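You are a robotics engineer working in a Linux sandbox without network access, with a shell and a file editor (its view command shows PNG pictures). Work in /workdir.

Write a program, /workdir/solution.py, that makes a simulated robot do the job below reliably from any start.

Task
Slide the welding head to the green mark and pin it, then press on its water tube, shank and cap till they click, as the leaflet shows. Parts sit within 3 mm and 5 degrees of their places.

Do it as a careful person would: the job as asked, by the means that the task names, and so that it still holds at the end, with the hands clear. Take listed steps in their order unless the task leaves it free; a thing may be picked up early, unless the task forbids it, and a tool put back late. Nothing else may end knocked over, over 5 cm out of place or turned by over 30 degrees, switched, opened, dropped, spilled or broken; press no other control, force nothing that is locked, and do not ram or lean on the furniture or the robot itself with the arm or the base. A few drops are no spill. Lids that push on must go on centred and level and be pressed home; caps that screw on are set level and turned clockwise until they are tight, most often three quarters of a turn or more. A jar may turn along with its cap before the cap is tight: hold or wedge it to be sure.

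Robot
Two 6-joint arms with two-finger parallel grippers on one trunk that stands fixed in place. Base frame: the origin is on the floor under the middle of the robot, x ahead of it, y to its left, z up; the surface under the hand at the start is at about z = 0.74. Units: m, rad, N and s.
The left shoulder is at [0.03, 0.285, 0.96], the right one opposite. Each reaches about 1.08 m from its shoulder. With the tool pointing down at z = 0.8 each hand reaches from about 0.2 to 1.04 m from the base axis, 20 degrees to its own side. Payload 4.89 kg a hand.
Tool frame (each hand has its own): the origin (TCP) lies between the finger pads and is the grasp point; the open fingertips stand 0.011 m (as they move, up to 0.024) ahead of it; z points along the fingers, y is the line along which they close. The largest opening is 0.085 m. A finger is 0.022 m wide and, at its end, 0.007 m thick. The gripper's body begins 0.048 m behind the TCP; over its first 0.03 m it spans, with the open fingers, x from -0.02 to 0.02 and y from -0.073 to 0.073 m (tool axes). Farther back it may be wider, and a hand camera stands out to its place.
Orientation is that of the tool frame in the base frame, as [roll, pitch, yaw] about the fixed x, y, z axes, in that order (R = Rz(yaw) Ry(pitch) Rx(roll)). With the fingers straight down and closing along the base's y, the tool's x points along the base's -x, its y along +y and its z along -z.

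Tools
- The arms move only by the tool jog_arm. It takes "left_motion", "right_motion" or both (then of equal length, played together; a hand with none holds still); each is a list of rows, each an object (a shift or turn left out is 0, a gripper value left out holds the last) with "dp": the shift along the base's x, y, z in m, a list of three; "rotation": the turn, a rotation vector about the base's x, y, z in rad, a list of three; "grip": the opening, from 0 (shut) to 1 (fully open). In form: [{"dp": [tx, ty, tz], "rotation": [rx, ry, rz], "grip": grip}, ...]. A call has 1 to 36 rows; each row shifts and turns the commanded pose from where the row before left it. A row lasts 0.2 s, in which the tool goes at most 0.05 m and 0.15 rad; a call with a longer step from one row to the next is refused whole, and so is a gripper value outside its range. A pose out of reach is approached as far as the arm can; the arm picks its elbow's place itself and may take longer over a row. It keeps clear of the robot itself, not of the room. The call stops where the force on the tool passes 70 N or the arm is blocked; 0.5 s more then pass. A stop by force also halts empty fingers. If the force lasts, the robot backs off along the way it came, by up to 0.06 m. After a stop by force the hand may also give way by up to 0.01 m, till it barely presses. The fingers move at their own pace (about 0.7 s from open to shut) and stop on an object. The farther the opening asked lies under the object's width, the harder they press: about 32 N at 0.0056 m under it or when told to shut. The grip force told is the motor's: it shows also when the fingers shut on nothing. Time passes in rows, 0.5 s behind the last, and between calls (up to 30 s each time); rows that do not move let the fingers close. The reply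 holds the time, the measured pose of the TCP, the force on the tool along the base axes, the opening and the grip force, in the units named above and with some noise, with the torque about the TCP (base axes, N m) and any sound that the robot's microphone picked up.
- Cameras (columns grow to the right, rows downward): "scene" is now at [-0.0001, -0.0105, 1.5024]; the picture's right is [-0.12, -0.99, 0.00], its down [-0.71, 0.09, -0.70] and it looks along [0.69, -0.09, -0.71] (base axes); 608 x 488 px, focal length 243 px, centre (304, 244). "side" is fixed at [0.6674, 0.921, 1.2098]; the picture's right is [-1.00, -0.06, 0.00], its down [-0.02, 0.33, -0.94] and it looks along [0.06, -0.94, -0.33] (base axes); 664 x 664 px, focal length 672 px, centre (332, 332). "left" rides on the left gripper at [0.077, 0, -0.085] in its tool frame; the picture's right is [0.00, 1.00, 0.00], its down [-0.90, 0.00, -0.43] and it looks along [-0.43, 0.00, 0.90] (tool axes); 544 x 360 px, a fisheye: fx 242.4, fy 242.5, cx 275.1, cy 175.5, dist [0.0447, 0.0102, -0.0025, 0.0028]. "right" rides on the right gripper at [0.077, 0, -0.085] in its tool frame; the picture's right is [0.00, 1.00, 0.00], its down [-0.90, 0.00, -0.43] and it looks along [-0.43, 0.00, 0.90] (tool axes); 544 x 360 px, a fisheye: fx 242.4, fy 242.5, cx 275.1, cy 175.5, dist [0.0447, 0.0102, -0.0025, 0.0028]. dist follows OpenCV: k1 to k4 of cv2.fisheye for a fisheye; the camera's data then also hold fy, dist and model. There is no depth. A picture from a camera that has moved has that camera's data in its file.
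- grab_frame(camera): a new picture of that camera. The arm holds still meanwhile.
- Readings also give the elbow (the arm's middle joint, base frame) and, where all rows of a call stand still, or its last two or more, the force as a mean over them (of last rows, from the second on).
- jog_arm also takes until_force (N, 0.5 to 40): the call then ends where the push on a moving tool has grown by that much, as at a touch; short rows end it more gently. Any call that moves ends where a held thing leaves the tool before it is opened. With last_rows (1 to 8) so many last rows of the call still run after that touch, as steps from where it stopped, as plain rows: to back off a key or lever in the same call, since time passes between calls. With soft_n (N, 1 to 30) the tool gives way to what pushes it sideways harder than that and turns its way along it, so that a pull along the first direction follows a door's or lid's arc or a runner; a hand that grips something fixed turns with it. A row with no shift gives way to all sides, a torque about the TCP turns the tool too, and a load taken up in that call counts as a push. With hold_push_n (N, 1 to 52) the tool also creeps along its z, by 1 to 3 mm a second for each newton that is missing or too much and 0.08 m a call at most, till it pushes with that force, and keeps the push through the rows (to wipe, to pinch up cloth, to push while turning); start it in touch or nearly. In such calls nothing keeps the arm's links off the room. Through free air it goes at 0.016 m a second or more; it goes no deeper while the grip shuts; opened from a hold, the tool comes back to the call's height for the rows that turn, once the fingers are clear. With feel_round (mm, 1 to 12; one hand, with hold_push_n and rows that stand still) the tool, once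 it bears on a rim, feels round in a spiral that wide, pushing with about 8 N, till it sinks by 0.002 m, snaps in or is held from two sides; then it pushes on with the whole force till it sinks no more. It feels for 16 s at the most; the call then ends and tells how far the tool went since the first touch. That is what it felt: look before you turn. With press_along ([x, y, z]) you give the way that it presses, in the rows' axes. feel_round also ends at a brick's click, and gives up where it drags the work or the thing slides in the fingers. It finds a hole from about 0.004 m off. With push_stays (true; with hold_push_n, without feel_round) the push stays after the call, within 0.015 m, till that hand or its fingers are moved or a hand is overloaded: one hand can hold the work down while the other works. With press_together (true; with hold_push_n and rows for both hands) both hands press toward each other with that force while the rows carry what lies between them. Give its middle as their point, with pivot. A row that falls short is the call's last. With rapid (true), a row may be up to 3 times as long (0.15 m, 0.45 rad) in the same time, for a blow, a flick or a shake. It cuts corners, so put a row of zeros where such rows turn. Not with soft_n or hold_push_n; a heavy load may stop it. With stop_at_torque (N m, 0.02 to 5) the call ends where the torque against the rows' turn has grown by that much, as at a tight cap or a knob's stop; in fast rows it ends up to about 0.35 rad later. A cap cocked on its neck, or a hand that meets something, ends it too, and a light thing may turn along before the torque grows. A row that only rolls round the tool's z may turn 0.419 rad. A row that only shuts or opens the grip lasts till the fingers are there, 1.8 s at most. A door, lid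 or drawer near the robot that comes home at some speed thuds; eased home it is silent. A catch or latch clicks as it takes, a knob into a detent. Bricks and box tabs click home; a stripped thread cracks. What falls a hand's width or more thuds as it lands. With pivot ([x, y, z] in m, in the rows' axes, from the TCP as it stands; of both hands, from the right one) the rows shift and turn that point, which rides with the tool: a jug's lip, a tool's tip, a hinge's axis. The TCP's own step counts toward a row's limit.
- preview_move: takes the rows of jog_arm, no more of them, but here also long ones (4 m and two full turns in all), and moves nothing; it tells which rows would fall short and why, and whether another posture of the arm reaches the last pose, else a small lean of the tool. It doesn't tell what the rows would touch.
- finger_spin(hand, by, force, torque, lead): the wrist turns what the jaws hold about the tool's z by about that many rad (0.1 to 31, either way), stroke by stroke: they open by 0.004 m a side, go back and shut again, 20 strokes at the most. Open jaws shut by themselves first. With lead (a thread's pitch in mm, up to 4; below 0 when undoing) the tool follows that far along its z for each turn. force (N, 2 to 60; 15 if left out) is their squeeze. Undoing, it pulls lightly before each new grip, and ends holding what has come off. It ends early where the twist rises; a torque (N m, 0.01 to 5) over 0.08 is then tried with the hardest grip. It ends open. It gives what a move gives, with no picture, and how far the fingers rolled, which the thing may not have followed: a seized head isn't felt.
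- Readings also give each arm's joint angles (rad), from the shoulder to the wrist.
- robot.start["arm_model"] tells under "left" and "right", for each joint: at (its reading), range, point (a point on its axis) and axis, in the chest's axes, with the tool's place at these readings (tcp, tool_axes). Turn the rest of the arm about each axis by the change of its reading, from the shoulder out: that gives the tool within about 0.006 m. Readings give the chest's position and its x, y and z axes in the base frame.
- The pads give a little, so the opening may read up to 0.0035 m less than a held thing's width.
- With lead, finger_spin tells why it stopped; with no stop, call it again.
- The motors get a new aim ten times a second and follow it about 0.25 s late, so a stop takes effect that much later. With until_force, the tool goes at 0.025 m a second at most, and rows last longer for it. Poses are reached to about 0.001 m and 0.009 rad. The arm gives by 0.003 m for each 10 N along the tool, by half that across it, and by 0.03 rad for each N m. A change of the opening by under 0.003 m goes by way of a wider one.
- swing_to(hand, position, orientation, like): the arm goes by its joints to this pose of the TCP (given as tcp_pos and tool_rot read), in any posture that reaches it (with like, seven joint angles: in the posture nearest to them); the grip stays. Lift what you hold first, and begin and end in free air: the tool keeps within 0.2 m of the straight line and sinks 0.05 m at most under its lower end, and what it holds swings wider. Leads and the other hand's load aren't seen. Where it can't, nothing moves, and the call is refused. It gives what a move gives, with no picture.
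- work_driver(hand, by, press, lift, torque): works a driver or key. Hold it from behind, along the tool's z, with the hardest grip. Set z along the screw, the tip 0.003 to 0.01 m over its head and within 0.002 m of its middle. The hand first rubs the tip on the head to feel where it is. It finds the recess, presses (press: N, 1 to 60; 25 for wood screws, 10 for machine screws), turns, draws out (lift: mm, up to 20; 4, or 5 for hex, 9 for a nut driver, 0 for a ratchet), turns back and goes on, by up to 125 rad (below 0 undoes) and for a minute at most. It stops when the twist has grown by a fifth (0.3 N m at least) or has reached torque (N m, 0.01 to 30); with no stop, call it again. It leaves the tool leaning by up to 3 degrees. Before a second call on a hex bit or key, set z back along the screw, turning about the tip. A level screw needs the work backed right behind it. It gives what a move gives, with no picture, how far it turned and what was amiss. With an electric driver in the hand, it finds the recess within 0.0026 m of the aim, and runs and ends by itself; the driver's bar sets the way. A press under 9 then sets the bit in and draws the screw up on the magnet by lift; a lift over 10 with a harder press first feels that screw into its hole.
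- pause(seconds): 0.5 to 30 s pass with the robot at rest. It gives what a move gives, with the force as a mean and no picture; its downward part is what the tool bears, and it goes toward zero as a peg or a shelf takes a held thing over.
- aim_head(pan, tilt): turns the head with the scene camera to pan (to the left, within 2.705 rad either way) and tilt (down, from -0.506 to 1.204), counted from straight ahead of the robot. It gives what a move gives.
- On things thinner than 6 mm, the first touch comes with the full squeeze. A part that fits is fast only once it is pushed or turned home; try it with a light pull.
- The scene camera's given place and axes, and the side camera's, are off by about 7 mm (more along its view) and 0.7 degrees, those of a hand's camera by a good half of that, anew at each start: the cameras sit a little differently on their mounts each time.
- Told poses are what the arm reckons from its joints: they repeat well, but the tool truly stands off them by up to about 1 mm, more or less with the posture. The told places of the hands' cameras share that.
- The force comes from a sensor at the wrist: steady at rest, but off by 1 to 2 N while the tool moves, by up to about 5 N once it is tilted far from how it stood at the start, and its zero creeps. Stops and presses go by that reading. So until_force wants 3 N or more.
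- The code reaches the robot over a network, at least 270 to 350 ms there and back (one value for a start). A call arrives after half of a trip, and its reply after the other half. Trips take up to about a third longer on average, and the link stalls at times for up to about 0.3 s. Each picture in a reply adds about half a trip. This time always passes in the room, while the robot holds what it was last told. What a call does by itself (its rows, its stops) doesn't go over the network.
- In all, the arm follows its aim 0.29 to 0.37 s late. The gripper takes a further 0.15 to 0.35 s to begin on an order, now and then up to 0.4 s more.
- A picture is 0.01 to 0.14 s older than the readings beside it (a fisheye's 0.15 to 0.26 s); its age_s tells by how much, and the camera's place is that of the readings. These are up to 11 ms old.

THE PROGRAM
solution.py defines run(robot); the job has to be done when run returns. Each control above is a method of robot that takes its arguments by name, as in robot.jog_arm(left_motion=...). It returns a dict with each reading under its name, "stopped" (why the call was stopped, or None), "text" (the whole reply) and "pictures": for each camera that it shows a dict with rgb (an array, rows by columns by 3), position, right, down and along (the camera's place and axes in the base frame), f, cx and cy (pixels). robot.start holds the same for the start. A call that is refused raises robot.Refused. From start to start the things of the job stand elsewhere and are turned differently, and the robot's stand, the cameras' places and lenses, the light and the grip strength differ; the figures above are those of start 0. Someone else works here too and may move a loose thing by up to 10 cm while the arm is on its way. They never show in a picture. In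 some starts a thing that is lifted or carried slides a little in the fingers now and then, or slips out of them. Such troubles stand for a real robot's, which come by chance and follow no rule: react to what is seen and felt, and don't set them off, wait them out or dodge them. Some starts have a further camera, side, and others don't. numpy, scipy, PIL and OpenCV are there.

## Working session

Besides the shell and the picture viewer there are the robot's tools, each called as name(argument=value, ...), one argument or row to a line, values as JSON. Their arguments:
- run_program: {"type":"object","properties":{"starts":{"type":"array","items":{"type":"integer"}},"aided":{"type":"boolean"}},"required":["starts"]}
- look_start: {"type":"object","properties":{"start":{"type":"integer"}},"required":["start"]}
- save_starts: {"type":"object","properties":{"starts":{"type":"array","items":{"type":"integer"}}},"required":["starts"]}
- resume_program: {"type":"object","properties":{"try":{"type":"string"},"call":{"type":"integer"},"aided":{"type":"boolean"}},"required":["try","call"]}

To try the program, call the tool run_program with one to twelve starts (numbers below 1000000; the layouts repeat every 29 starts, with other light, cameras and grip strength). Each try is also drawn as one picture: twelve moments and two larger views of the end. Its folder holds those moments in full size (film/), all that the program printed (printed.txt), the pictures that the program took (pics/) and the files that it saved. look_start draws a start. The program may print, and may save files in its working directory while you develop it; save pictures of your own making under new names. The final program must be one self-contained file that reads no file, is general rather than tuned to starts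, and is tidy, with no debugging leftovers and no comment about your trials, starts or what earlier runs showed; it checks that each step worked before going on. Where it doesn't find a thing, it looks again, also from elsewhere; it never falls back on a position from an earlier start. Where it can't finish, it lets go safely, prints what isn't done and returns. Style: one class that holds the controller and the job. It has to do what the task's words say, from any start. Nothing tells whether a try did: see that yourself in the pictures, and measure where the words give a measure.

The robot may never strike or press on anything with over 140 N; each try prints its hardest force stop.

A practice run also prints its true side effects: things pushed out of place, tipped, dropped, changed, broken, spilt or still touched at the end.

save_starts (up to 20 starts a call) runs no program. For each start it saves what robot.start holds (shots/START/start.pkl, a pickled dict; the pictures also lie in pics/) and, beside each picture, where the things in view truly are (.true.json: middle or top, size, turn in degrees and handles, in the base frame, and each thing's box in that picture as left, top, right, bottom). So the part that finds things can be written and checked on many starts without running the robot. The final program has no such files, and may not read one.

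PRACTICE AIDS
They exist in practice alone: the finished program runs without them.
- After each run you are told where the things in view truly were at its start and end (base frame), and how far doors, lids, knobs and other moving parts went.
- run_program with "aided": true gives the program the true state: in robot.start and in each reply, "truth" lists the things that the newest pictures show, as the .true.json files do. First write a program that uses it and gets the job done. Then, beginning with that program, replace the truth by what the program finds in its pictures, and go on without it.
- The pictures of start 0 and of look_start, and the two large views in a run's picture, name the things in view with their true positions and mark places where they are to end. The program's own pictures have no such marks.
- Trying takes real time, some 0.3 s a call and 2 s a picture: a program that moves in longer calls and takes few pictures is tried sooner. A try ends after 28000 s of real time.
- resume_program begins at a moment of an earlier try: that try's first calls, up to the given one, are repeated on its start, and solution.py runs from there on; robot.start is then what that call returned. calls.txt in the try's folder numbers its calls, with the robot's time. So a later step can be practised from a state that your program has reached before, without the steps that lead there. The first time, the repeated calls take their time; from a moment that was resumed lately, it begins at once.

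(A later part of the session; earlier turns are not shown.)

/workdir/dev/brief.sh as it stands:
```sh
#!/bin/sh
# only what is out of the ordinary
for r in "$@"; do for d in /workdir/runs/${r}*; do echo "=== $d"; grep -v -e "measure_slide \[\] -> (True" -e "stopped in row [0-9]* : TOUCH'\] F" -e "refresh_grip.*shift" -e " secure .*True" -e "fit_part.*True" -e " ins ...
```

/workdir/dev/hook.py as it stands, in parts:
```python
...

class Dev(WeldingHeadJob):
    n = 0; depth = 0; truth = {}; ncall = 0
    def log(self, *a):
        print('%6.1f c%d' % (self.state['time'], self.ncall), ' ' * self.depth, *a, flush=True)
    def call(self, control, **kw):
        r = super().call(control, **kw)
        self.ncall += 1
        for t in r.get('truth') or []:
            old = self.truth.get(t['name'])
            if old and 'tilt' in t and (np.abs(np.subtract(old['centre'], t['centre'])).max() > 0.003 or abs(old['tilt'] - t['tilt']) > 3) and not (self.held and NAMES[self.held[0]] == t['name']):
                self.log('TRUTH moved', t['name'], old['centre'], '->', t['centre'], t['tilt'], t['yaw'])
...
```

run_program(
  starts=[4,7,8,23,24,16],
  aided=true,
)

```text
start 4: the program ran to its end; ended at 311 s after 143 calls; force stops 0; side effects: none; picture: runs/019_start4/film.png
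truly, at the start (base frame, m): locking pin middle [0.898, 0.031, 0.765], turned -67.0 degrees; brass water tube middle [0.815, -0.203, 0.78], turned -125.0 degrees; copper shank middle [0.612, -0.194, 0.788], turned -146.0 degrees; copper tip cap middle [0.597, -0.043, 0.75], turned -57.0 degrees; welding head middle [0.765, 0.174, 0.792], slid to 0.0 (shut 0.0, open 0.05); grey parts holder middle [0.815, -0.203, 0.752], turned -125.0 degrees
truly, at the end (base frame, m): locking pin middle [0.743, 0.005, 0.776], turned -51.0 degrees; brass water tube middle [0.765, 0.05, 0.834], turned -140.0 degrees; copper shank middle [0.765, 0.05, 0.85], turned -168.0 degrees; copper tip cap middle [0.765, 0.05, 0.899], turned -92.0 degrees
truly, parts that move: welding head slides from 0 (shut) to 50 (open) mm: 0 at the start, 0 to 50.6 on the way, 49.4 at the end
0.5') (pic 26, cpu 0.3)
 216.9 c98   aim_part [] -> (True, 'foot-seat [-0.3  0.7 86.8]', array([ 0., 19.])) (pic 26, cpu 0.5)
 234.0 c105    . {'until_force': 4} ['stopped in row 10 : TOUCH'] F [0.2, 0.7, 0.6] w 0.0244 foot-seat [ 0.1 -0.2  1.2]
 236.0 c106    . {'until_force': 4} ['stopped in row 4 : TOUCH'] F [-0.5, 0.8, -0.1] w 0.0244 foot-seat [ 0.2 -0.1  1.2]
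 238.2 c107    . {'hold_push_n': 12} ['heard: snap'] F [-2.3, -2.3, 9.5] w 0.0244 foot-seat [ 0.4 -0.  -0. ]
 238.2 c107   push_home [] -> (True, 'foot-seat [ 0.4 -0.  -0. ]') (pic 26, cpu 0.0)
 247.3 c112    seen_on_seat ['shank'] -> -0.0005 (pic 27, cpu 0.1)
 247.3 c112   secure ['shank'] -> True (pic 27, cpu 0.1)
 247.3 c112  fit_part ['shank'] -> True (pic 27, cpu 2.3)
 254.8 c116   inspect ['cap'] -> (True, 'cap [ 0.597 -0.043  0.75 ] t0 err [ 0.1 -0.1 -0.1] t0 holder [ 0.8114 -0.2045  0.74    0.9768]') (pic 29, cpu 0.8)
 254.8 c116   plan_grip ['cap'] -> head 35 lean 20 h 4.5 open 36 cost 0.0 (pic 29, cpu 0.0)
 259.7 c119    refresh_grip ['cap'] -> shift [ 0.2 -0.3 -0. ] (pic 30, cpu 0.1)
 265.9 c121    refresh_grip ['cap'] -> shift [-0.3 -0.1 -0.1] (pic 31, cpu 0.1)
 272.6 c124   pick ['cap'] -> (True, 0.016, 24.3, array([ 6.4956,  0.    , 28.5925])) (pic 31, cpu 0.2)
 276.7 c126    pic 32 true-believed [0.3 0.1 0.8] tilt 0 / 0.2
 276.7 c126    measure_slide [] -> (True, [0, 1, 3, 4, 5], array([ 0.7643,  0.0493,  0.74  , -0.0001]), np.float64(0.0011)) (pic 32, cpu 0.0)
 276.7 c126     fit_in_hand [] -> d [-0.3  0.  -0.2] lean -0.3 share 0.92 (pic 32, cpu 0.0)
 276.7 c126    check_in_hand [] -> (np.True_, array([ 6.1562,  0.0376, 28.4174]), np.float64(19.9), 'true-believed [0.1 0.1 0.5] tilt 0 / 0.1') (pic 32, cpu 0.2)
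 279.7 c127   aim_part [] -> (True, 'foot-seat [ 0.4  0.3 30.3]', array([-0., 20.])) (pic 32, cpu 0.4)
 291.0 c134    . {'until_force': 4} ['stopped in row 8 : TOUCH'] F [0.2, 0.5, 2.9] w 0.016 foot-seat [ 0.4 -0.3  1.7]
 292.7 c135    . {'until_force': 4} ['stopped in row 4 : TOUCH'] F [1.0, 1.1, 3.1] w 0.016 foot-seat [ 0.1 -0.5  1.7]
 295.1 c136    . {'hold_push_n': 12} ['heard: snap'] F [0.8, 0.1, 8.9] w 0.016 foot-seat [ 0.8 -0.7  0.5]
 295.1 c136   push_home [] -> (True, 'foot-seat [ 0.8 -0.7  0.5]') (pic 32, cpu 0.0)
 304.7 c141    seen_on_seat ['cap'] -> 0.0005 (pic 33, cpu 0.1)
 304.7 c141   secure ['cap'] -> True (pic 33, cpu 0.1)
 304.7 c141  fit_part ['cap'] -> True (pic 33, cpu 1.5)
Done: the head is pinned at the mark, and tube, shank and cap have clicked home.

start 7: the program ran to its end; ended at 292 s after 144 calls; force stops 0; side effects: none; picture: runs/019_start7/film.png
truly, at the start (base frame, m): locking pin middle [0.854, -0.163, 0.765], turned 111.0 degrees; brass water tube middle [0.722, -0.174, 0.78], turned -58.0 degrees; copper shank middle [0.948, -0.067, 0.788], turned -127.0 degrees; copper tip cap middle [0.94, -0.217, 0.75], turned -68.0 degrees; welding head middle [0.815, 0.175, 0.792], slid to 0.0 (shut 0.0, open 0.05); grey parts holder middle [0.722, -0.174, 0.752], turned -58.0 degrees
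truly, at the end (base frame, m): locking pin middle [0.793, 0.005, 0.776], turned 138.0 degrees; brass water tube middle [0.815, 0.05, 0.834], turned -82.0 degrees; copper shank middle [0.815, 0.05, 0.85], turned -150.0 degrees; grey parts holder middle [0.722, -0.174, 0.752], turned -58.0 degrees
truly, parts that move: welding head slides from 0 (shut) to 50 (open) mm: 0 at the start, -0.3 to 50.3 on the way, 49.6 at the end

 204.3 c99   aim_part [] -> (True, 'foot-seat [ 0.4 -0.1 86.4]', array([ 0., 20.])) (pic 27, cpu 0.5)
 219.8 c106    . {'until_force': 4} ['stopped in row 7 : TOUCH'] F [0.2, -1.0, -1.4] w 0.0236 foot-seat [ 0.1 -0.1  3.1]
 221.4 c107    . {'until_force': 4} ['stopped in row 4 : TOUCH'] F [0.2, -1.0, -1.7] w 0.0236 foot-seat [-0.4 -0.2  3.1]
 223.6 c108    . {'hold_push_n': 12} ['heard: snap'] F [-1.7, -2.8, 9.5] w 0.0236 foot-seat [ 0.1 -0.6  1.9]
 223.6 c108   push_home [] -> (True, 'foot-seat [ 0.1 -0.6  1.9]') (pic 27, cpu 0.0)
 232.4 c113    seen_on_seat ['shank'] -> -0.0007500000000000001 (pic 28, cpu 0.1)
 232.4 c113   secure ['shank'] -> True (pic 28, cpu 0.1)
 232.4 c113  fit_part ['shank'] -> True (pic 28, cpu 2.3)
 240.0 c117   inspect ['cap'] -> (True, 'cap [ 0.941 -0.218  0.75 ] t0 err [ 1.3 -1.1  0.3] t0 holder [ 0.7209 -0.1759  0.74   -1.0025]') (pic 30, cpu 0.8)
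 240.0 c117   plan_grip ['cap'] -> head 13 lean 20 h 4.5 open 36 cost 0.0 (pic 30, cpu 0.0)
 244.4 c120    refresh_grip ['cap'] -> shift [-0.2  0.  -0. ] (pic 31, cpu 0.1)
 250.3 c122    refresh_grip ['cap'] -> shift [-0.   0.3 -0. ] (pic 32, cpu 0.1)
 256.6 c125   pick ['cap'] -> (True, 0.016, 37.6, array([ 7.0306,  0.    , 28.6983])) (pic 32, cpu 0.2)
 261.0 c127    pic 33 true-believed [-0.6  1.2 -0.1] tilt 0 / 0.3
 261.0 c127    measure_slide [] -> (True, [0, 1, 3, 4, 5], array([0.816 , 0.0493, 0.7403, 0.0018]), np.float64(0.0008)) (pic 33, cpu 0.1)
 261.0 c127     fit_in_hand [] -> d [-0.2 -0.3 -0.2] lean 0.0 share 0.96 (pic 33, cpu 0.0)
 261.0 c127    check_in_hand [] -> (np.True_, array([ 6.8272, -0.2611, 28.498 ]), np.float64(20.2), 'true-believed [-0.7  1.5 -0.4] tilt 0 / 0.3') (pic 33, cpu 0.3)
 263.9 c128   aim_part [] -> (True, 'foot-seat [-0.8  0.1 29.5]', array([ 0., 20.])) (pic 33, cpu 0.5)
 274.3 c135    . {'until_force': 4} ['stopped in row 9 : TOUCH'] F [1.0, -0.4, 1.2] w 0.016 foot-seat [ 0.  -0.3  1.3]
 276.1 c136    . {'until_force': 4} ['stopped in row 5 : TOUCH'] F [1.2, -0.7, 1.8] w 0.016 foot-seat [ 0.  -0.4  1.3]
 278.2 c137    . {'hold_push_n': 12} ['heard: snap'] F [0.5, -2.5, 10.1] w 0.016 foot-seat [ 0.2 -0.6  0.2]
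 278.2 c137   push_home [] -> (True, 'foot-seat [ 0.2 -0.6  0.2]') (pic 33, cpu 0.0)
 286.7 c142    seen_on_seat ['cap'] -> -0.00025 (pic 34, cpu 0.1)
 286.7 c142   secure ['cap'] -> True (pic 34, cpu 0.1)
 286.7 c142  fit_part ['cap'] -> True (pic 34, cpu 1.6)
Done: the head is pinned at the mark, and tube, shank and cap have clicked home.

start 8: the program ran to its end; ended at 304 s after 145 calls; force stops 0; side effects: none; picture: runs/019_start8/film.png
truly, at the start (base frame, m): locking pin middle [0.629, -0.162, 0.765], turned 177.0 degrees; brass water tube middle [0.658, -0.138, 0.78], turned -64.0 degrees; copper shank middle [0.908, -0.111, 0.788], turned 165.0 degrees; copper tip cap middle [0.8, -0.123, 0.75], turned -24.0 degrees; welding head middle [0.815, 0.174, 0.792], slid to 0.0 (shut 0.0, open 0.05); grey parts holder middle [0.658, -0.138, 0.752], turned -64.0 degrees
truly, at the end (base frame, m): locking pin middle [0.793, 0.005, 0.776], turned -163.0 degrees; brass water tube middle [0.815, 0.05, 0.834], turned -90.0 degrees; copper shank middle [0.815, 0.05, 0.85], turned 147.0 degrees; copper tip cap middle [0.815, 0.05, 0.899], turned -45.0 degrees; grey parts holder middle [0.657, -0.137, 0.752], turned -64.0 degrees
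truly, parts that move: welding head slides from 0 (shut) to 50 (open) mm: 0 at the start, -0.9 to 50.8 on the way, 50.2 at the end
') (pic 27, cpu 0.3)
 214.3 c100   aim_part [] -> (True, 'foot-seat [ 0.7  1.3 86.3]', array([ 0., 20.])) (pic 27, cpu 0.4)
 230.5 c107    . {'until_force': 4} ['stopped in row 9 : TOUCH'] F [0.0, -0.3, -1.0] w 0.0238 foot-seat [-0.2 -0.2  1.1]
 232.3 c108    . {'until_force': 4} ['stopped in row 4 : TOUCH'] F [0.0, -0.1, -0.9] w 0.0238 foot-seat [-0.1 -0.2  1.1]
 234.6 c109    . {'hold_push_n': 12} ['heard: snap'] F [0.0, -1.0, 8.9] w 0.0238 foot-seat [ 0.9 -0.3 -0. ]
 234.6 c109   push_home [] -> (True, 'foot-seat [ 0.9 -0.3 -0. ]') (pic 27, cpu 0.0)
 243.2 c114    seen_on_seat ['shank'] -> -0.0005 (pic 28, cpu 0.1)
 243.2 c114   secure ['shank'] -> True (pic 28, cpu 0.1)
 243.2 c114  fit_part ['shank'] -> True (pic 28, cpu 2.3)
 251.0 c118   inspect ['cap'] -> (True, 'cap [ 0.801 -0.122  0.751] t0 err [0.6 0.7 0.7] t0 holder [ 0.6591 -0.1369  0.7406 -1.1533]') (pic 30, cpu 0.8)
 251.0 c118   plan_grip ['cap'] -> head 22 lean 20 h 4.5 open 36 cost 0.0 (pic 30, cpu 0.0)
 255.8 c121    refresh_grip ['cap'] -> shift [-0.   0.1 -0. ] (pic 31, cpu 0.1)
 261.8 c123    refresh_grip ['cap'] -> shift [-0.2 -0.1 -0.1] (pic 32, cpu 0.1)
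 268.4 c126   pick ['cap'] -> (True, 0.0166, 25.8, array([ 7.0501, -0.    , 28.254 ])) (pic 32, cpu 0.2)
 271.8 c128    pic 33 true-believed [-0.2  0.1  0.2] tilt 0 / 0.2
 271.8 c128    measure_slide [] -> (True, [0, 1, 3, 4, 5], array([0.8149, 0.0508, 0.7407, 0.0017]), np.float64(0.0004)) (pic 33, cpu 0.1)
 271.8 c128     fit_in_hand [] -> d [-0.2  1.1 -0.1] lean -0.1 share 0.93 (pic 33, cpu 0.0)
 271.8 c128    check_in_hand [] -> (np.True_, array([ 6.8013,  1.0909, 28.1522]), np.float64(19.8), 'true-believed [-0.4 -1.   0.1] tilt 0 / 0.4') (pic 33, cpu 0.3)
 274.9 c129   aim_part [] -> (True, 'foot-seat [ 0.3  0.3 30.5]', array([ 0., 20.])) (pic 33, cpu 0.4)
 285.8 c136    . {'until_force': 4} ['stopped in row 9 : TOUCH'] F [-0.1, 0.1, 1.2] w 0.0166 foot-seat [0.1 0.1 1.7]
 287.6 c137    . {'until_force': 4} ['stopped in row 5 : TOUCH'] F [0.0, 0.1, 1.4] w 0.0166 foot-seat [0.  0.1 1.7]
 289.8 c138    . {'hold_push_n': 12} ['heard: snap'] F [-1.0, -1.4, 10.5] w 0.0166 foot-seat [ 0.3 -0.4  0.6]
 289.8 c138   push_home [] -> (True, 'foot-seat [ 0.3 -0.4  0.6]') (pic 33, cpu 0.0)
 298.3 c143    seen_on_seat ['cap'] -> 0.00025 (pic 34, cpu 0.1)
 298.3 c143   secure ['cap'] -> True (pic 34, cpu 0.1)
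 298.3 c143  fit_part ['cap'] -> True (pic 34, cpu 1.6)
Done: the head is pinned at the mark, and tube, shank and cap have clicked home.

start 23: the program ran to its end; ended at 1007 s after 421 calls; force stops 0; side effects: wh tube on the floor; picture: runs/019_start23/film.png
truly, at the start (base frame, m): locking pin middle [0.895, -0.139, 0.765], turned 50.0 degrees; brass water tube middle [0.642, -0.203, 0.78], turned -62.0 degrees; copper shank middle [0.701, -0.322, 0.753], turned 118.0 degrees; copper tip cap middle [0.583, -0.1, 0.75], turned 1.0 degrees; welding head middle [0.765, 0.174, 0.792], slid to 0.0 (shut 0.0, open 0.05); grey parts holder middle [0.642, -0.203, 0.752], turned -62.0 degrees
truly, at the end (base frame, m): locking pin middle [0.743, 0.005, 0.776], turned 79.0 degrees; brass water tube middle [1.289, 0.594, 0.003], turned -13.0 degrees; copper shank middle [0.676, 0.081, 0.767], turned -78.0 degrees; copper tip cap middle [0.72, 0.09, 0.787], turned -81.0 degrees; grey parts holder middle [0.641, -0.203, 0.752], turned -62.0 degrees
truly, parts that move: welding head slides from 0 (shut) to 50 (open) mm: 0 at the start, -0.3 to 51.2 on the way, 50.5 at the end
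.0155 foot-seat [-4.1 -1.  -1.7]
 909.9 c374    . {'until_force': 4} ['stopped in row 5 : TOUCH'] F [-1.0, 2.7, -0.9] w 0.0155 foot-seat [-4.1 -1.  -1.7]
 912.0 c375    . {'hold_push_n': 12} [] F [-0.9, 2.5, 11.7] w 0.0155 foot-seat [-3.8 -0.9 -2.9]
 916.5 c376    . {'hold_push_n': 8, 'feel_round': 4} ['the right tool went since the first touch: [-0.0009, -0.0001, -0.0002]', 'stopped in row 5 : it sank and bears again, or is held from two sides'] F [1.5, 4.9, -1.4] w 0.0155 foot-seat [-4.8 -1.1 -3.1]
 918.5 c377    . {'until_force': 4} ['stopped in row 5 : TOUCH'] F [-0.8, 3.2, -1.0] w 0.0155 foot-seat [-4.8 -1.2 -3.1]
 920.6 c378    . {'hold_push_n': 12} [] F [1.9, 4.9, 11.4] w 0.0155 foot-seat [-5. -1. -4.]
 925.1 c379    . {'hold_push_n': 8, 'feel_round': 4} ['the right tool went since the first touch: [-0.002, 0.0003, -0.0001]', 'heard: pop', 'stopped in row 5 : it sank and bears again, or is held from two sides'] F [-0.4, 4.0, -2.7] w 0.0155 foot-seat [-7.1 -0.9 -4.1]
 925.1 c379   push_home [] -> (False, 'foot-seat [-7.1 -0.9 -4.1]') (pic 63, cpu 0.1)
 927.4 c380   TRUTH moved copper shank [0.764, 0.049, 0.851] -> [0.765, 0.049, 0.88] 1 -53.0
 931.2 c381     TRUTH moved brass water tube [0.765, 0.049, 0.834] -> [0.378, 0.026, 0.748] 97 136.0
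 931.2 c381     TRUTH moved copper shank [0.765, 0.049, 0.88] -> [0.676, 0.08, 0.767] 67 -78.0
 931.2 c381     . {} ['heard: thud', 'stopped in row 12 : the held thing left the tool'] F [-1.0, 1.2, -1.0] w 0.0 foot-seat [-139.8    3.    31.1]
 931.2 c381    travel [] -> FAILED [ 0.518   0.0526  0.8064  0.8014 -0.686 ] at [0.6215 0.0522 0.9422 0.4102 0.1   ] (pic 63, cpu 0.0)
 931.2 c381   set_down [] -> None (pic 63, cpu 0.6)
 931.2 c381  fit_part ['cap'] -> False (pic 63, cpu 4.3)
 933.7 c382      TRUTH moved brass water tube [0.378, 0.026, 0.748] -> [1.188, 0.655, 0.004] 89 153.0
 933.7 c382      . {} ['heard: thud'] F [-0.7, 1.0, -0.2] w 0.085 
 933.7 c383     TRUTH moved brass water tube [1.188, 0.655, 0.004] -> [1.271, 0.607, 0.003] 90 147.0
 937.2 c384      TRUTH moved brass water tube [1.271, 0.607, 0.003] -> [1.289, 0.594, 0.003] 90 -13.0
 937.2 c385   inspect ['cap'] -> (False, ' holder [ 0.6388 -0.2019  0.7396 -1.0606]') (pic 65, cpu 0.9)
 957.8 c396   inspect ['cap'] -> (False, ' holder [ 0.6388 -0.2019  0.7396 -1.0606]') (pic 70, cpu 0.9)
1001.6 c419    seen_on_seat ['cap'] -> None (pic 80, cpu 0.3)
1001.6 c419   secure ['cap'] -> False (pic 80, cpu 0.3)
Stopped: the cap was not found. Not done: cap.

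start 24: the program ran to its end; ended at 354 s after 171 calls; force stops 0; side effects: none; picture: runs/019_start24/film.png
truly, at the start (base frame, m): locking pin middle [0.648, -0.181, 0.771], turned 77.0 degrees; brass water tube middle [0.628, -0.145, 0.78], turned -65.0 degrees; copper shank middle [0.896, -0.245, 0.788], turned 124.0 degrees; copper tip cap middle [0.783, -0.172, 0.75], turned 15.0 degrees; welding head middle [0.765, 0.175, 0.792], slid to 0.0 (shut 0.0, open 0.05)
truly, at the end (base frame, m): locking pin middle [0.743, 0.005, 0.776], turned 53.0 degrees; brass water tube middle [0.765, 0.05, 0.834], turned -105.0 degrees; copper shank middle [0.765, 0.05, 0.85], turned 119.0 degrees; copper tip cap middle [0.765, 0.05, 0.899], turned -3.0 degrees; grey parts holder middle [0.628, -0.145, 0.752], turned -65.0 degrees
truly, parts that move: welding head slides from 0 (shut) to 50 (open) mm: 0 at the start, -0.9 to 50.7 on the way, 50.2 at the end
   aim_part [] -> (True, 'foot-seat [ 0.1  0.1 86.4]', array([ 0., 19.])) (pic 37, cpu 0.4)
 281.8 c133    . {'until_force': 4} ['stopped in row 9 : TOUCH'] F [-0.3, -0.8, -2.1] w 0.0237 foot-seat [ 0.2 -0.6  0.8]
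 283.5 c134    . {'until_force': 4} ['stopped in row 5 : TOUCH'] F [-0.4, -0.4, -2.1] w 0.0237 foot-seat [ 0.4 -0.6  0.8]
 285.6 c135    . {'hold_push_n': 12} ['heard: snap'] F [0.4, -0.6, 9.2] w 0.0237 foot-seat [ 0.7 -0.2 -0.7]
 285.6 c135   push_home [] -> (True, 'foot-seat [ 0.7 -0.2 -0.7]') (pic 37, cpu 0.0)
 294.2 c140    seen_on_seat ['shank'] -> -0.00075 (pic 38, cpu 0.1)
 294.2 c140   secure ['shank'] -> True (pic 38, cpu 0.1)
 294.2 c140  fit_part ['shank'] -> True (pic 38, cpu 2.2)
 302.0 c144   inspect ['cap'] -> (True, 'cap [ 0.783 -0.171  0.75 ] t0 err [ 0.3  0.7 -0.4] t0 holder [ 0.6234 -0.1438  0.7394 -1.131 ]') (pic 40, cpu 1.0)
 302.0 c144   plan_grip ['cap'] -> head 19 lean 20 h 4.5 open 36 cost 0.0 (pic 40, cpu 0.0)
 306.8 c147    refresh_grip ['cap'] -> shift [ 0.4 -0.2 -0. ] (pic 41, cpu 0.1)
 312.9 c149    refresh_grip ['cap'] -> shift [ 0.1  0.3 -0. ] (pic 42, cpu 0.1)
 319.3 c152   pick ['cap'] -> (True, 0.0161, 20.7, array([ 6.9413,  0.    , 27.4519])) (pic 42, cpu 0.2)
 323.0 c154    pic 43 true-believed [-1.  -0.4  0.8] tilt 1 / 0.1
 323.0 c154    measure_slide [] -> (True, [0, 1, 3, 4, 5], array([0.7655, 0.0503, 0.7397, 0.0009]), np.float64(-0.0003)) (pic 43, cpu 0.1)
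 323.0 c154     fit_in_hand [] -> d [ 0.  -0.2  0.1] lean -0.0 share 0.96 (pic 43, cpu 0.0)
 323.0 c154    check_in_hand [] -> (np.True_, array([ 6.951 , -0.1945, 27.5127]), np.float64(19.8), 'true-believed [-1.  -0.2  0.8] tilt 1 / 0.1') (pic 43, cpu 0.4)
 326.0 c155   aim_part [] -> (True, 'foot-seat [-0.5  0.1 29.7]', array([ 0., 20.])) (pic 43, cpu 0.5)
 336.8 c162    . {'until_force': 4} ['stopped in row 10 : TOUCH'] F [-0.8, -0.3, 0.1] w 0.0161 foot-seat [-0.   0.2  1.2]
 338.6 c163    . {'until_force': 4} ['stopped in row 5 : TOUCH'] F [-0.9, -0.6, -0.5] w 0.0161 foot-seat [-0.   0.2  1.2]
 340.8 c164    . {'hold_push_n': 12} ['heard: snap'] F [-1.9, -1.6, 12.9] w 0.0161 foot-seat [ 0.4  0.1 -0.2]
 340.8 c164   push_home [] -> (True, 'foot-seat [ 0.4  0.1 -0.2]') (pic 43, cpu 0.0)
 349.0 c169    seen_on_seat ['cap'] -> 0.0017500000000000003 (pic 44, cpu 0.1)
 349.0 c169   secure ['cap'] -> True (pic 44, cpu 0.1)
 349.0 c169  fit_part ['cap'] -> True (pic 44, cpu 1.8)
Done: the head is pinned at the mark, and tube, shank and cap have clicked home.

start 16: the program ran to its end; ended at 383 s after 180 calls; force stops 0; side effects: none; picture: runs/019_start16/film.png
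truly, at the start (base frame, m): locking pin middle [0.725, -0.276, 0.765], turned -69.0 degrees; brass water tube middle [0.613, -0.241, 0.78], turned -69.0 degrees; copper shank middle [0.828, -0.059, 0.796], turned 82.0 degrees; copper tip cap middle [0.818, -0.384, 0.75], turned 73.0 degrees; grey parts holder middle [0.613, -0.241, 0.752], turned -69.0 degrees; welding head middle [0.765, 0.125, 0.792], slid to 0.0 (shut 0.0, open 0.05)
truly, at the end (base frame, m): locking pin middle [0.743, -0.045, 0.776], turned -10.0 degrees; brass water tube middle [0.765, 0.0, 0.834], turned -86.0 degrees; copper shank middle [0.765, 0.0, 0.85], turned 46.0 degrees; copper tip cap middle [0.765, 0.0, 0.899], turned 60.0 degrees; grey parts holder middle [0.613, -0.241, 0.752], turned -69.0 degrees
truly, parts that move: welding head slides from 0 (shut) to 50 (open) mm: 0 at the start, -0.7 to 50.7 on the way, 50.2 at the end
135   aim_part [] -> (True, 'foot-seat [-0.2 -0.1 85.8]', array([ 0., 20.])) (pic 39, cpu 0.6)
 310.3 c142    . {'until_force': 4} ['stopped in row 9 : TOUCH'] F [-0.1, 0.2, -0.8] w 0.0245 foot-seat [-0.2  0.1  0. ]
 312.0 c143    . {'until_force': 4} ['stopped in row 4 : TOUCH'] F [-0.3, -0.8, -1.6] w 0.0245 foot-seat [-0.1  0.2  0. ]
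 314.1 c144    . {'hold_push_n': 12} ['heard: snap'] F [-2.6, -1.7, 10.0] w 0.0245 foot-seat [ 0.6  0.1 -0.8]
 314.1 c144   push_home [] -> (True, 'foot-seat [ 0.6  0.1 -0.8]') (pic 39, cpu 0.0)
 322.5 c149    seen_on_seat ['shank'] -> -0.0005 (pic 40, cpu 0.1)
 322.5 c149   secure ['shank'] -> True (pic 40, cpu 0.1)
 322.5 c149  fit_part ['shank'] -> True (pic 40, cpu 1.8)
 330.6 c153   inspect ['cap'] -> (True, 'cap [ 0.817 -0.383  0.75 ] t0 err [-1.4  1.2 -0.1] t0 holder [ 0.608  -0.2404  0.7398 -1.2002]') (pic 42, cpu 0.9)
 330.6 c153   plan_grip ['cap'] -> head 3 lean 20 h 4.5 open 36 cost 0.0 (pic 42, cpu 0.0)
 335.3 c156    refresh_grip ['cap'] -> shift [ 0.4 -0.5 -0. ] (pic 43, cpu 0.1)
 341.4 c158    refresh_grip ['cap'] -> shift [ 0.7  0.9 -0. ] (pic 44, cpu 0.1)
 347.8 c161   pick ['cap'] -> (True, 0.0156, 25.7, array([ 6.8267,  0.    , 28.1117])) (pic 44, cpu 0.2)
 352.6 c163    pic 45 true-believed [-0.3  0.2 -0.1] tilt 2 / 0.2
 352.6 c163    measure_slide [] -> (True, [0, 1, 3, 4, 5], array([ 0.7645,  0.0008,  0.7402, -0.0024]), np.float64(0.0003)) (pic 45, cpu 0.1)
 352.6 c163     fit_in_hand [] -> d [0.3 0.8 0.2] lean 0.1 share 0.94 (pic 45, cpu 0.0)
 352.6 c163    check_in_hand [] -> (np.True_, array([ 7.1342,  0.7948, 28.3302]), np.float64(20.1), 'true-believed [-0.1 -0.6  0.2] tilt 2 / 0.3') (pic 45, cpu 0.3)
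 355.5 c164   aim_part [] -> (True, 'foot-seat [-0.6 -0.4 30.4]', array([-0., 20.])) (pic 45, cpu 0.4)
 365.8 c171    . {'until_force': 4} ['stopped in row 9 : TOUCH'] F [-0.2, -0.6, 0.9] w 0.0156 foot-seat [ 0.3 -0.1  1.8]
 367.6 c172    . {'until_force': 4} ['stopped in row 5 : TOUCH'] F [-0.2, -0.7, 1.3] w 0.0156 foot-seat [ 0.3 -0.1  1.7]
 369.8 c173    . {'hold_push_n': 12} ['heard: snap'] F [-1.2, -1.0, 12.5] w 0.0156 foot-seat [ 0.1 -0.4  0.2]
 369.8 c173   push_home [] -> (True, 'foot-seat [ 0.1 -0.4  0.2]') (pic 45, cpu 0.0)
 378.1 c178    seen_on_seat ['cap'] -> -0.0007500000000000001 (pic 46, cpu 0.1)
 378.1 c178   secure ['cap'] -> True (pic 46, cpu 0.1)
 378.1 c178  fit_part ['cap'] -> True (pic 46, cpu 1.8)
Done: the head is pinned at the mark, and tube, shank and cap have clicked home.
```

```bash
cd /workdir/dev; python3 - <<'E'
s=open('hook.py').read()
s=s.replace("' ' * self.depth, *a, flush=True)","' ' * self.depth, *a, flush=True, file=LOG)").replace("\n\nclass Dev(","\nLOG = open('log.txt', 'a')\n\n\nclass Dev(",1)
open('hook.py','w').write(s)
E
W=190 ./brief.sh 019_start23 | head -70; sed -i 's#\$d/printed.txt#$d/log.txt#' brief.sh; for d in ../runs/019*; do cp $d/printed.txt $d/log.txt; done
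```

```text
=== /workdir/runs/019_start23
 30.9 c14 survey [] -> pin [ 0.895 -0.139 0.765] t0 err [-0.4 0.3 -0.1] t0 | tube [ 0.641 -0.203 0.78 ] t1 err [-0.7 -0.4 -0.2] t0 | shank [ 0.702 -0.322 0.751] t94 err [ 0.5 -0.4 -2.2] t93 
 63.8 c27 slide_head [] -> 0.0502 (pic 10)
 70.8 c31 plan_grip ['pin'] -> head 19 lean 20 h 39 open 43 cost 0.4 (pic 12)
 90.0 c40 check_in_hand [] -> (T, ([18.4486, 0.4923, 61.6055]), (19.7), 'true-believed [ 0.2 -0.1 0.1] tilt 0 / 0.5') (pic 15)
 109.6 c50 push_home [] -> (True, 'foot-seat [-0.1 0. 0.3]') (pic 15)
 117.4 c55 seen_on_seat ['pin'] -> 0.0015 (pic 16)
 125.4 c60 plan_grip ['tube'] -> head 20 lean 20 h 38 open 26 cost 0.2 (pic 18)
 145.1 c69 check_in_hand [] -> (T, ([18.7878, 0.1695, 59.8961]), (20.2), 'true-believed [ 0.3 -0.5 1.1] tilt 1 / 0.8') (pic 21)
 166.7 c80 push_home [] -> (True, 'foot-seat [-0.2 -0.3 -0.3]') (pic 21)
 175.7 c85 seen_on_seat ['tube'] -> -0.00025 (pic 22)
 183.6 c89 plan_grip ['shank'] -> None (pic 24)
 183.6 c89 plan_grip ['shank'] -> head -61 lean 0 h None open 44 cost 0.6 (pic 24)
 220.2 c103 set_down [] -> None (pic 26)
 220.2 c103 fit_part ['shank'] -> False (pic 26)
 228.5 c109 plan_grip ['shank'] -> head 17 lean -43 h 38 open 44 cost 0.0 (pic 28)
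 248.6 c118 . {} ['stopped in row 2 : the held thing left the tool'] F [0.6, -0.6, 1.0] w 0.0 foot-seat [-343.6 -362.7 -22.4]
 248.6 c118 travel [] -> FAILED [ 0.7497 -0.0441 0.9465 -0.0004 0.8761] at [ 0.4782 -0.2953 0.7905 0.2803 -0.752 ] (pic 30)
 248.6 c118 aim_part [] -> (False, '', ([ 16., -43.])) (pic 30)
 248.6 c118 fit_part ['shank'] -> False (pic 30)
 258.5 c124 plan_grip ['shank'] -> head 19 lean -43 h 38 open 44 cost 0.0 (pic 32)
 274.8 c131 pick ['shank'] -> (False, 0.0083, 1.5, None) (pic 34)
 274.8 c131 fit_part ['shank'] -> False (pic 34)
 275.9 c132 . {} ['stopped in row 1 : the held thing left the tool'] F [0.8, 0.0, 1.0] w 0.0 
 285.5 c137 plan_grip ['shank'] -> head -11 lean -43 h 38 open 44 cost 0.3 (pic 36)
 308.9 c146 check_in_hand [] -> (T, ([35.2507, 0.1466, 48.161 ]), (49.6), 'true-believed [-0.9 -0.2 0.4] tilt 0 / 0.2') (pic 39)
 332.8 c156 push_home [] -> (True, 'foot-seat [ 0.7 -0.7 -0.3]') (pic 39)
 341.4 c161 seen_on_seat ['shank'] -> 0.0 (pic 40)
 348.7 c165 plan_grip ['cap'] -> head 32 lean 20 h 4.5 open 36 cost 0.0 (pic 42)
 369.9 c174 . {} ['heard: thud'] F [-0.3, 1.6, -0.5] w 0.0 foot-seat [ 0.3 -94.2 30.1]
 369.9 c174 aim_part [] -> (False, '', ([-0., 20.])) (pic 44)
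 369.9 c174 fit_part ['cap'] -> False (pic 44)
 372.1 c175 TRUTH moved copper tip cap [0.685, -0.165, 0.749] -> [0.677, -0.148, 0.749] 117 153.0
 381.4 c182 plan_grip ['cap'] -> head -126 lean -26 h 4.5 open 28 cost 5.7 (pic 48)
 409.1 c192 measure_slide [] -> (False, [4], ([ 0.765 , 0.0499, 0.7396, -0.0003]), (0.0012)) (pic 51)
 409.1 c192 check_in_hand [] -> (T, ([11.3357, 0.1706, 25.3772]), (70.1), 'true-believed [-1.5 -0.1 -0.4] tilt 21 / 0.2') (pic 51)
 426.9 c201 . {'hold_push_n': 8, 'feel_round': 4} ['the right tool went since the first touch: [0.0045, -0.001, -0.0091]', 'stopped in row 5 : it sank and bears again, or is held from two si
 437.6 c204 . {'hold_push_n': 8, 'feel_round': 4} ['the right tool went since the first touch: [-0.0003, -0.0011, 0.0008]', 'stopped in row 5 : it sank and bears again, or is held from two s
 467.0 c210 . {'hold_push_n': 8, 'feel_round': 4} ['the right tool went since the first touch: [0.0002, -0.0011, 0.0001]', 'stopped in row 5 : it sank and bears again, or is held from two si
 476.0 c213 . {'hold_push_n': 8, 'feel_round': 4} ['the right tool went since the first touch: [0.0001, 0.0008, 0.0001]', 'stopped in row 5 : it sank and bears again, or is held from two sid
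 485.9 c216 . {'hold_push_n': 8, 'feel_round': 4} ['the right tool went since the first touch: [0.0002, -0.0001, 0.0001]', 'stopped in row 5 : it sank and bears again, or is held from two si
 485.9 c216 push_home [] -> (False, 'foot-seat [ 3.6 -1.1 -1. ]') (pic 51)
 488.2 c217 . {} ['heard: pop'] F [-0.7, 3.1, -2.3] w 0.0158 foot-seat [ 3.9 -1.4 23.9]
 490.6 c219 measure_slide [] -> (False, [], ([ 0.765 , 0.0499, 0.7396, -0.0003]), (0.0012)) (pic 52)
 490.6 c219 check_in_hand [] -> (T, ([10.7726, 0.1836, 24.928 ]), (70.5), 'true-believed [-4. 0.3 -0.4] tilt 2 / 0.4') (pic 52)
 520.4 c231 . {'hold_push_n': 8, 'feel_round': 4} ['the right tool went since the first touch: [-0.0014, 0.0031, -0.0006]', 'heard: pop', 'stopped in row 5 : it sank and bears again, or is h
 528.1 c234 . {'hold_push_n': 8, 'feel_round': 4} ['the right tool went since the first touch: [0.0001, -0.001, 0.0001]', 'stopped in row 5 : it sank and bears again, or is held from two sid
 538.1 c237 . {'hold_push_n': 8, 'feel_round': 4} ['the right tool went since the first touch: [0.0002, -0.0007, 0.0002]', 'stopped in row 5 : it sank and bears again, or is held from two si
 558.9 c240 . {'hold_push_n': 8, 'feel_round': 4} ['the right tool went since the first touch: [0.0001, 0.0003, 0.0]'] F [6.6, 4.1, 6.9] w 0.0155 foot-seat [ 3.3 -2.2 -0.1]
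 579.9 c243 . {'hold_push_n': 8, 'feel_round': 4} ['the right tool went since the first touch: [0.0009, 0.0023, 0.0007]'] F [-5.4, 2.3, 7.9] w 0.0155 foot-seat [ 3.3 -1.2 -0.3]
 579.9 c243 push_home [] -> (False, 'foot-seat [ 3.3 -1.2 -0.3]') (pic 52)
 582.3 c244 . {} ['heard: pop, pop'] F [-1.2, 3.1, -2.0] w 0.0155 foot-seat [ 5.4 -1.7 20.1]
 584.6 c246 measure_slide [] -> (False, [], ([ 0.765 , 0.0499, 0.7396, -0.0003]), (0.0012)) (pic 53)
 584.6 c246 check_in_hand [] -> (T, ([ 9.5426, 0.1448, 24.3172]), (70.3), 'true-believed [-2.5 0.4 -0.3] tilt 1 / 0.6') (pic 53)
 601.7 c255 . {'hold_push_n': 8, 'feel_round': 4} ['the right tool went since the first touch: [0.0029, -0.0002, -0.0091]', 'stopped in row 5 : it sank and bears again, or is held from two s
 622.9 c258 . {'hold_push_n': 8, 'feel_round': 4} ['the right tool went since the first touch: [0.0014, -0.0026, 0.0005]'] F [-8.4, 15.4, 5.8] w 0.0155 foot-seat [ 3.8 -2.8 1.2]
 631.3 c261 . {'hold_push_n': 8, 'feel_round': 4} ['the right tool went since the first touch: [0.0002, -0.0002, 0.0002]', 'heard: pop', 'stopped in row 5 : it sank and bears again, or is he
 641.2 c264 . {'hold_push_n': 8, 'feel_round': 4} ['the right tool went since the first touch: [0.0003, 0.0018, 0.0002]', 'stopped in row 5 : it sank and bears again, or is held from two sid
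 649.6 c267 . {'hold_push_n': 8, 'feel_round': 4} ['the right tool went since the first touch: [-0.0006, -0.002, 0.0002]', 'stopped in row 5 : it sank and bears again, or is held from two si
 670.8 c270 . {'hold_push_n': 8, 'feel_round': 4} ['the right tool went since the first touch: [0.0007, 0.0004, 0.0001]'] F [8.2, 5.9, 7.4] w 0.0155 foot-seat [ 4.1 -1.7 1.2]
 670.8 c270 push_home [] -> (False, 'foot-seat [ 4.1 -1.7 1.2]') (pic 53)
 673.0 c271 . {} ['heard: pop, pop'] F [-1.7, 3.5, -2.3] w 0.0155 foot-seat [ 0.4 -2.3 20. ]
 675.4 c272 . {} ['heard: thud', 'stopped in row 8 : the held thing left the tool'] F [-0.3, 2.4, -1.1] w 0.0 foot-seat [-64.7 1.8 27.9]
 675.4 c272 travel [] -> FAILED [ 0.5208 0.0557 0.8072 0.8013 -0.3443] at [0.6888 0.05 0.9397 0.2359 0.846 ] (pic 53)
 675.4 c272 set_down [] -> None (pic 53)
 675.4 c272 fit_part ['cap'] -> False (pic 53)
 681.9 c276 inspect ['cap'] -> (False, ' holder [ 0.6388 -0.2019 0.7396 -1.0606]') (pic 55)
 694.9 c283 plan_grip ['cap'] -> head -2 lean -47 h 4.5 open 36 cost 0.5 (pic 58)
 719.0 c293 check_in_hand [] -> (T, ([ 2.4625, 0.2802, 26.1836]), (49.6), 'true-believed [-0.3 -0.6 0.5] tilt 6 / 0.4') (pic 61)
 751.4 c304 . {'hold_push_n': 8, 'feel_round': 4} ['the right tool went since the first touch: [-0.0014, 0.0035, -0.0024]', 'heard: pop', 'stopped in row 5 : it sank and bears again, or is h
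```

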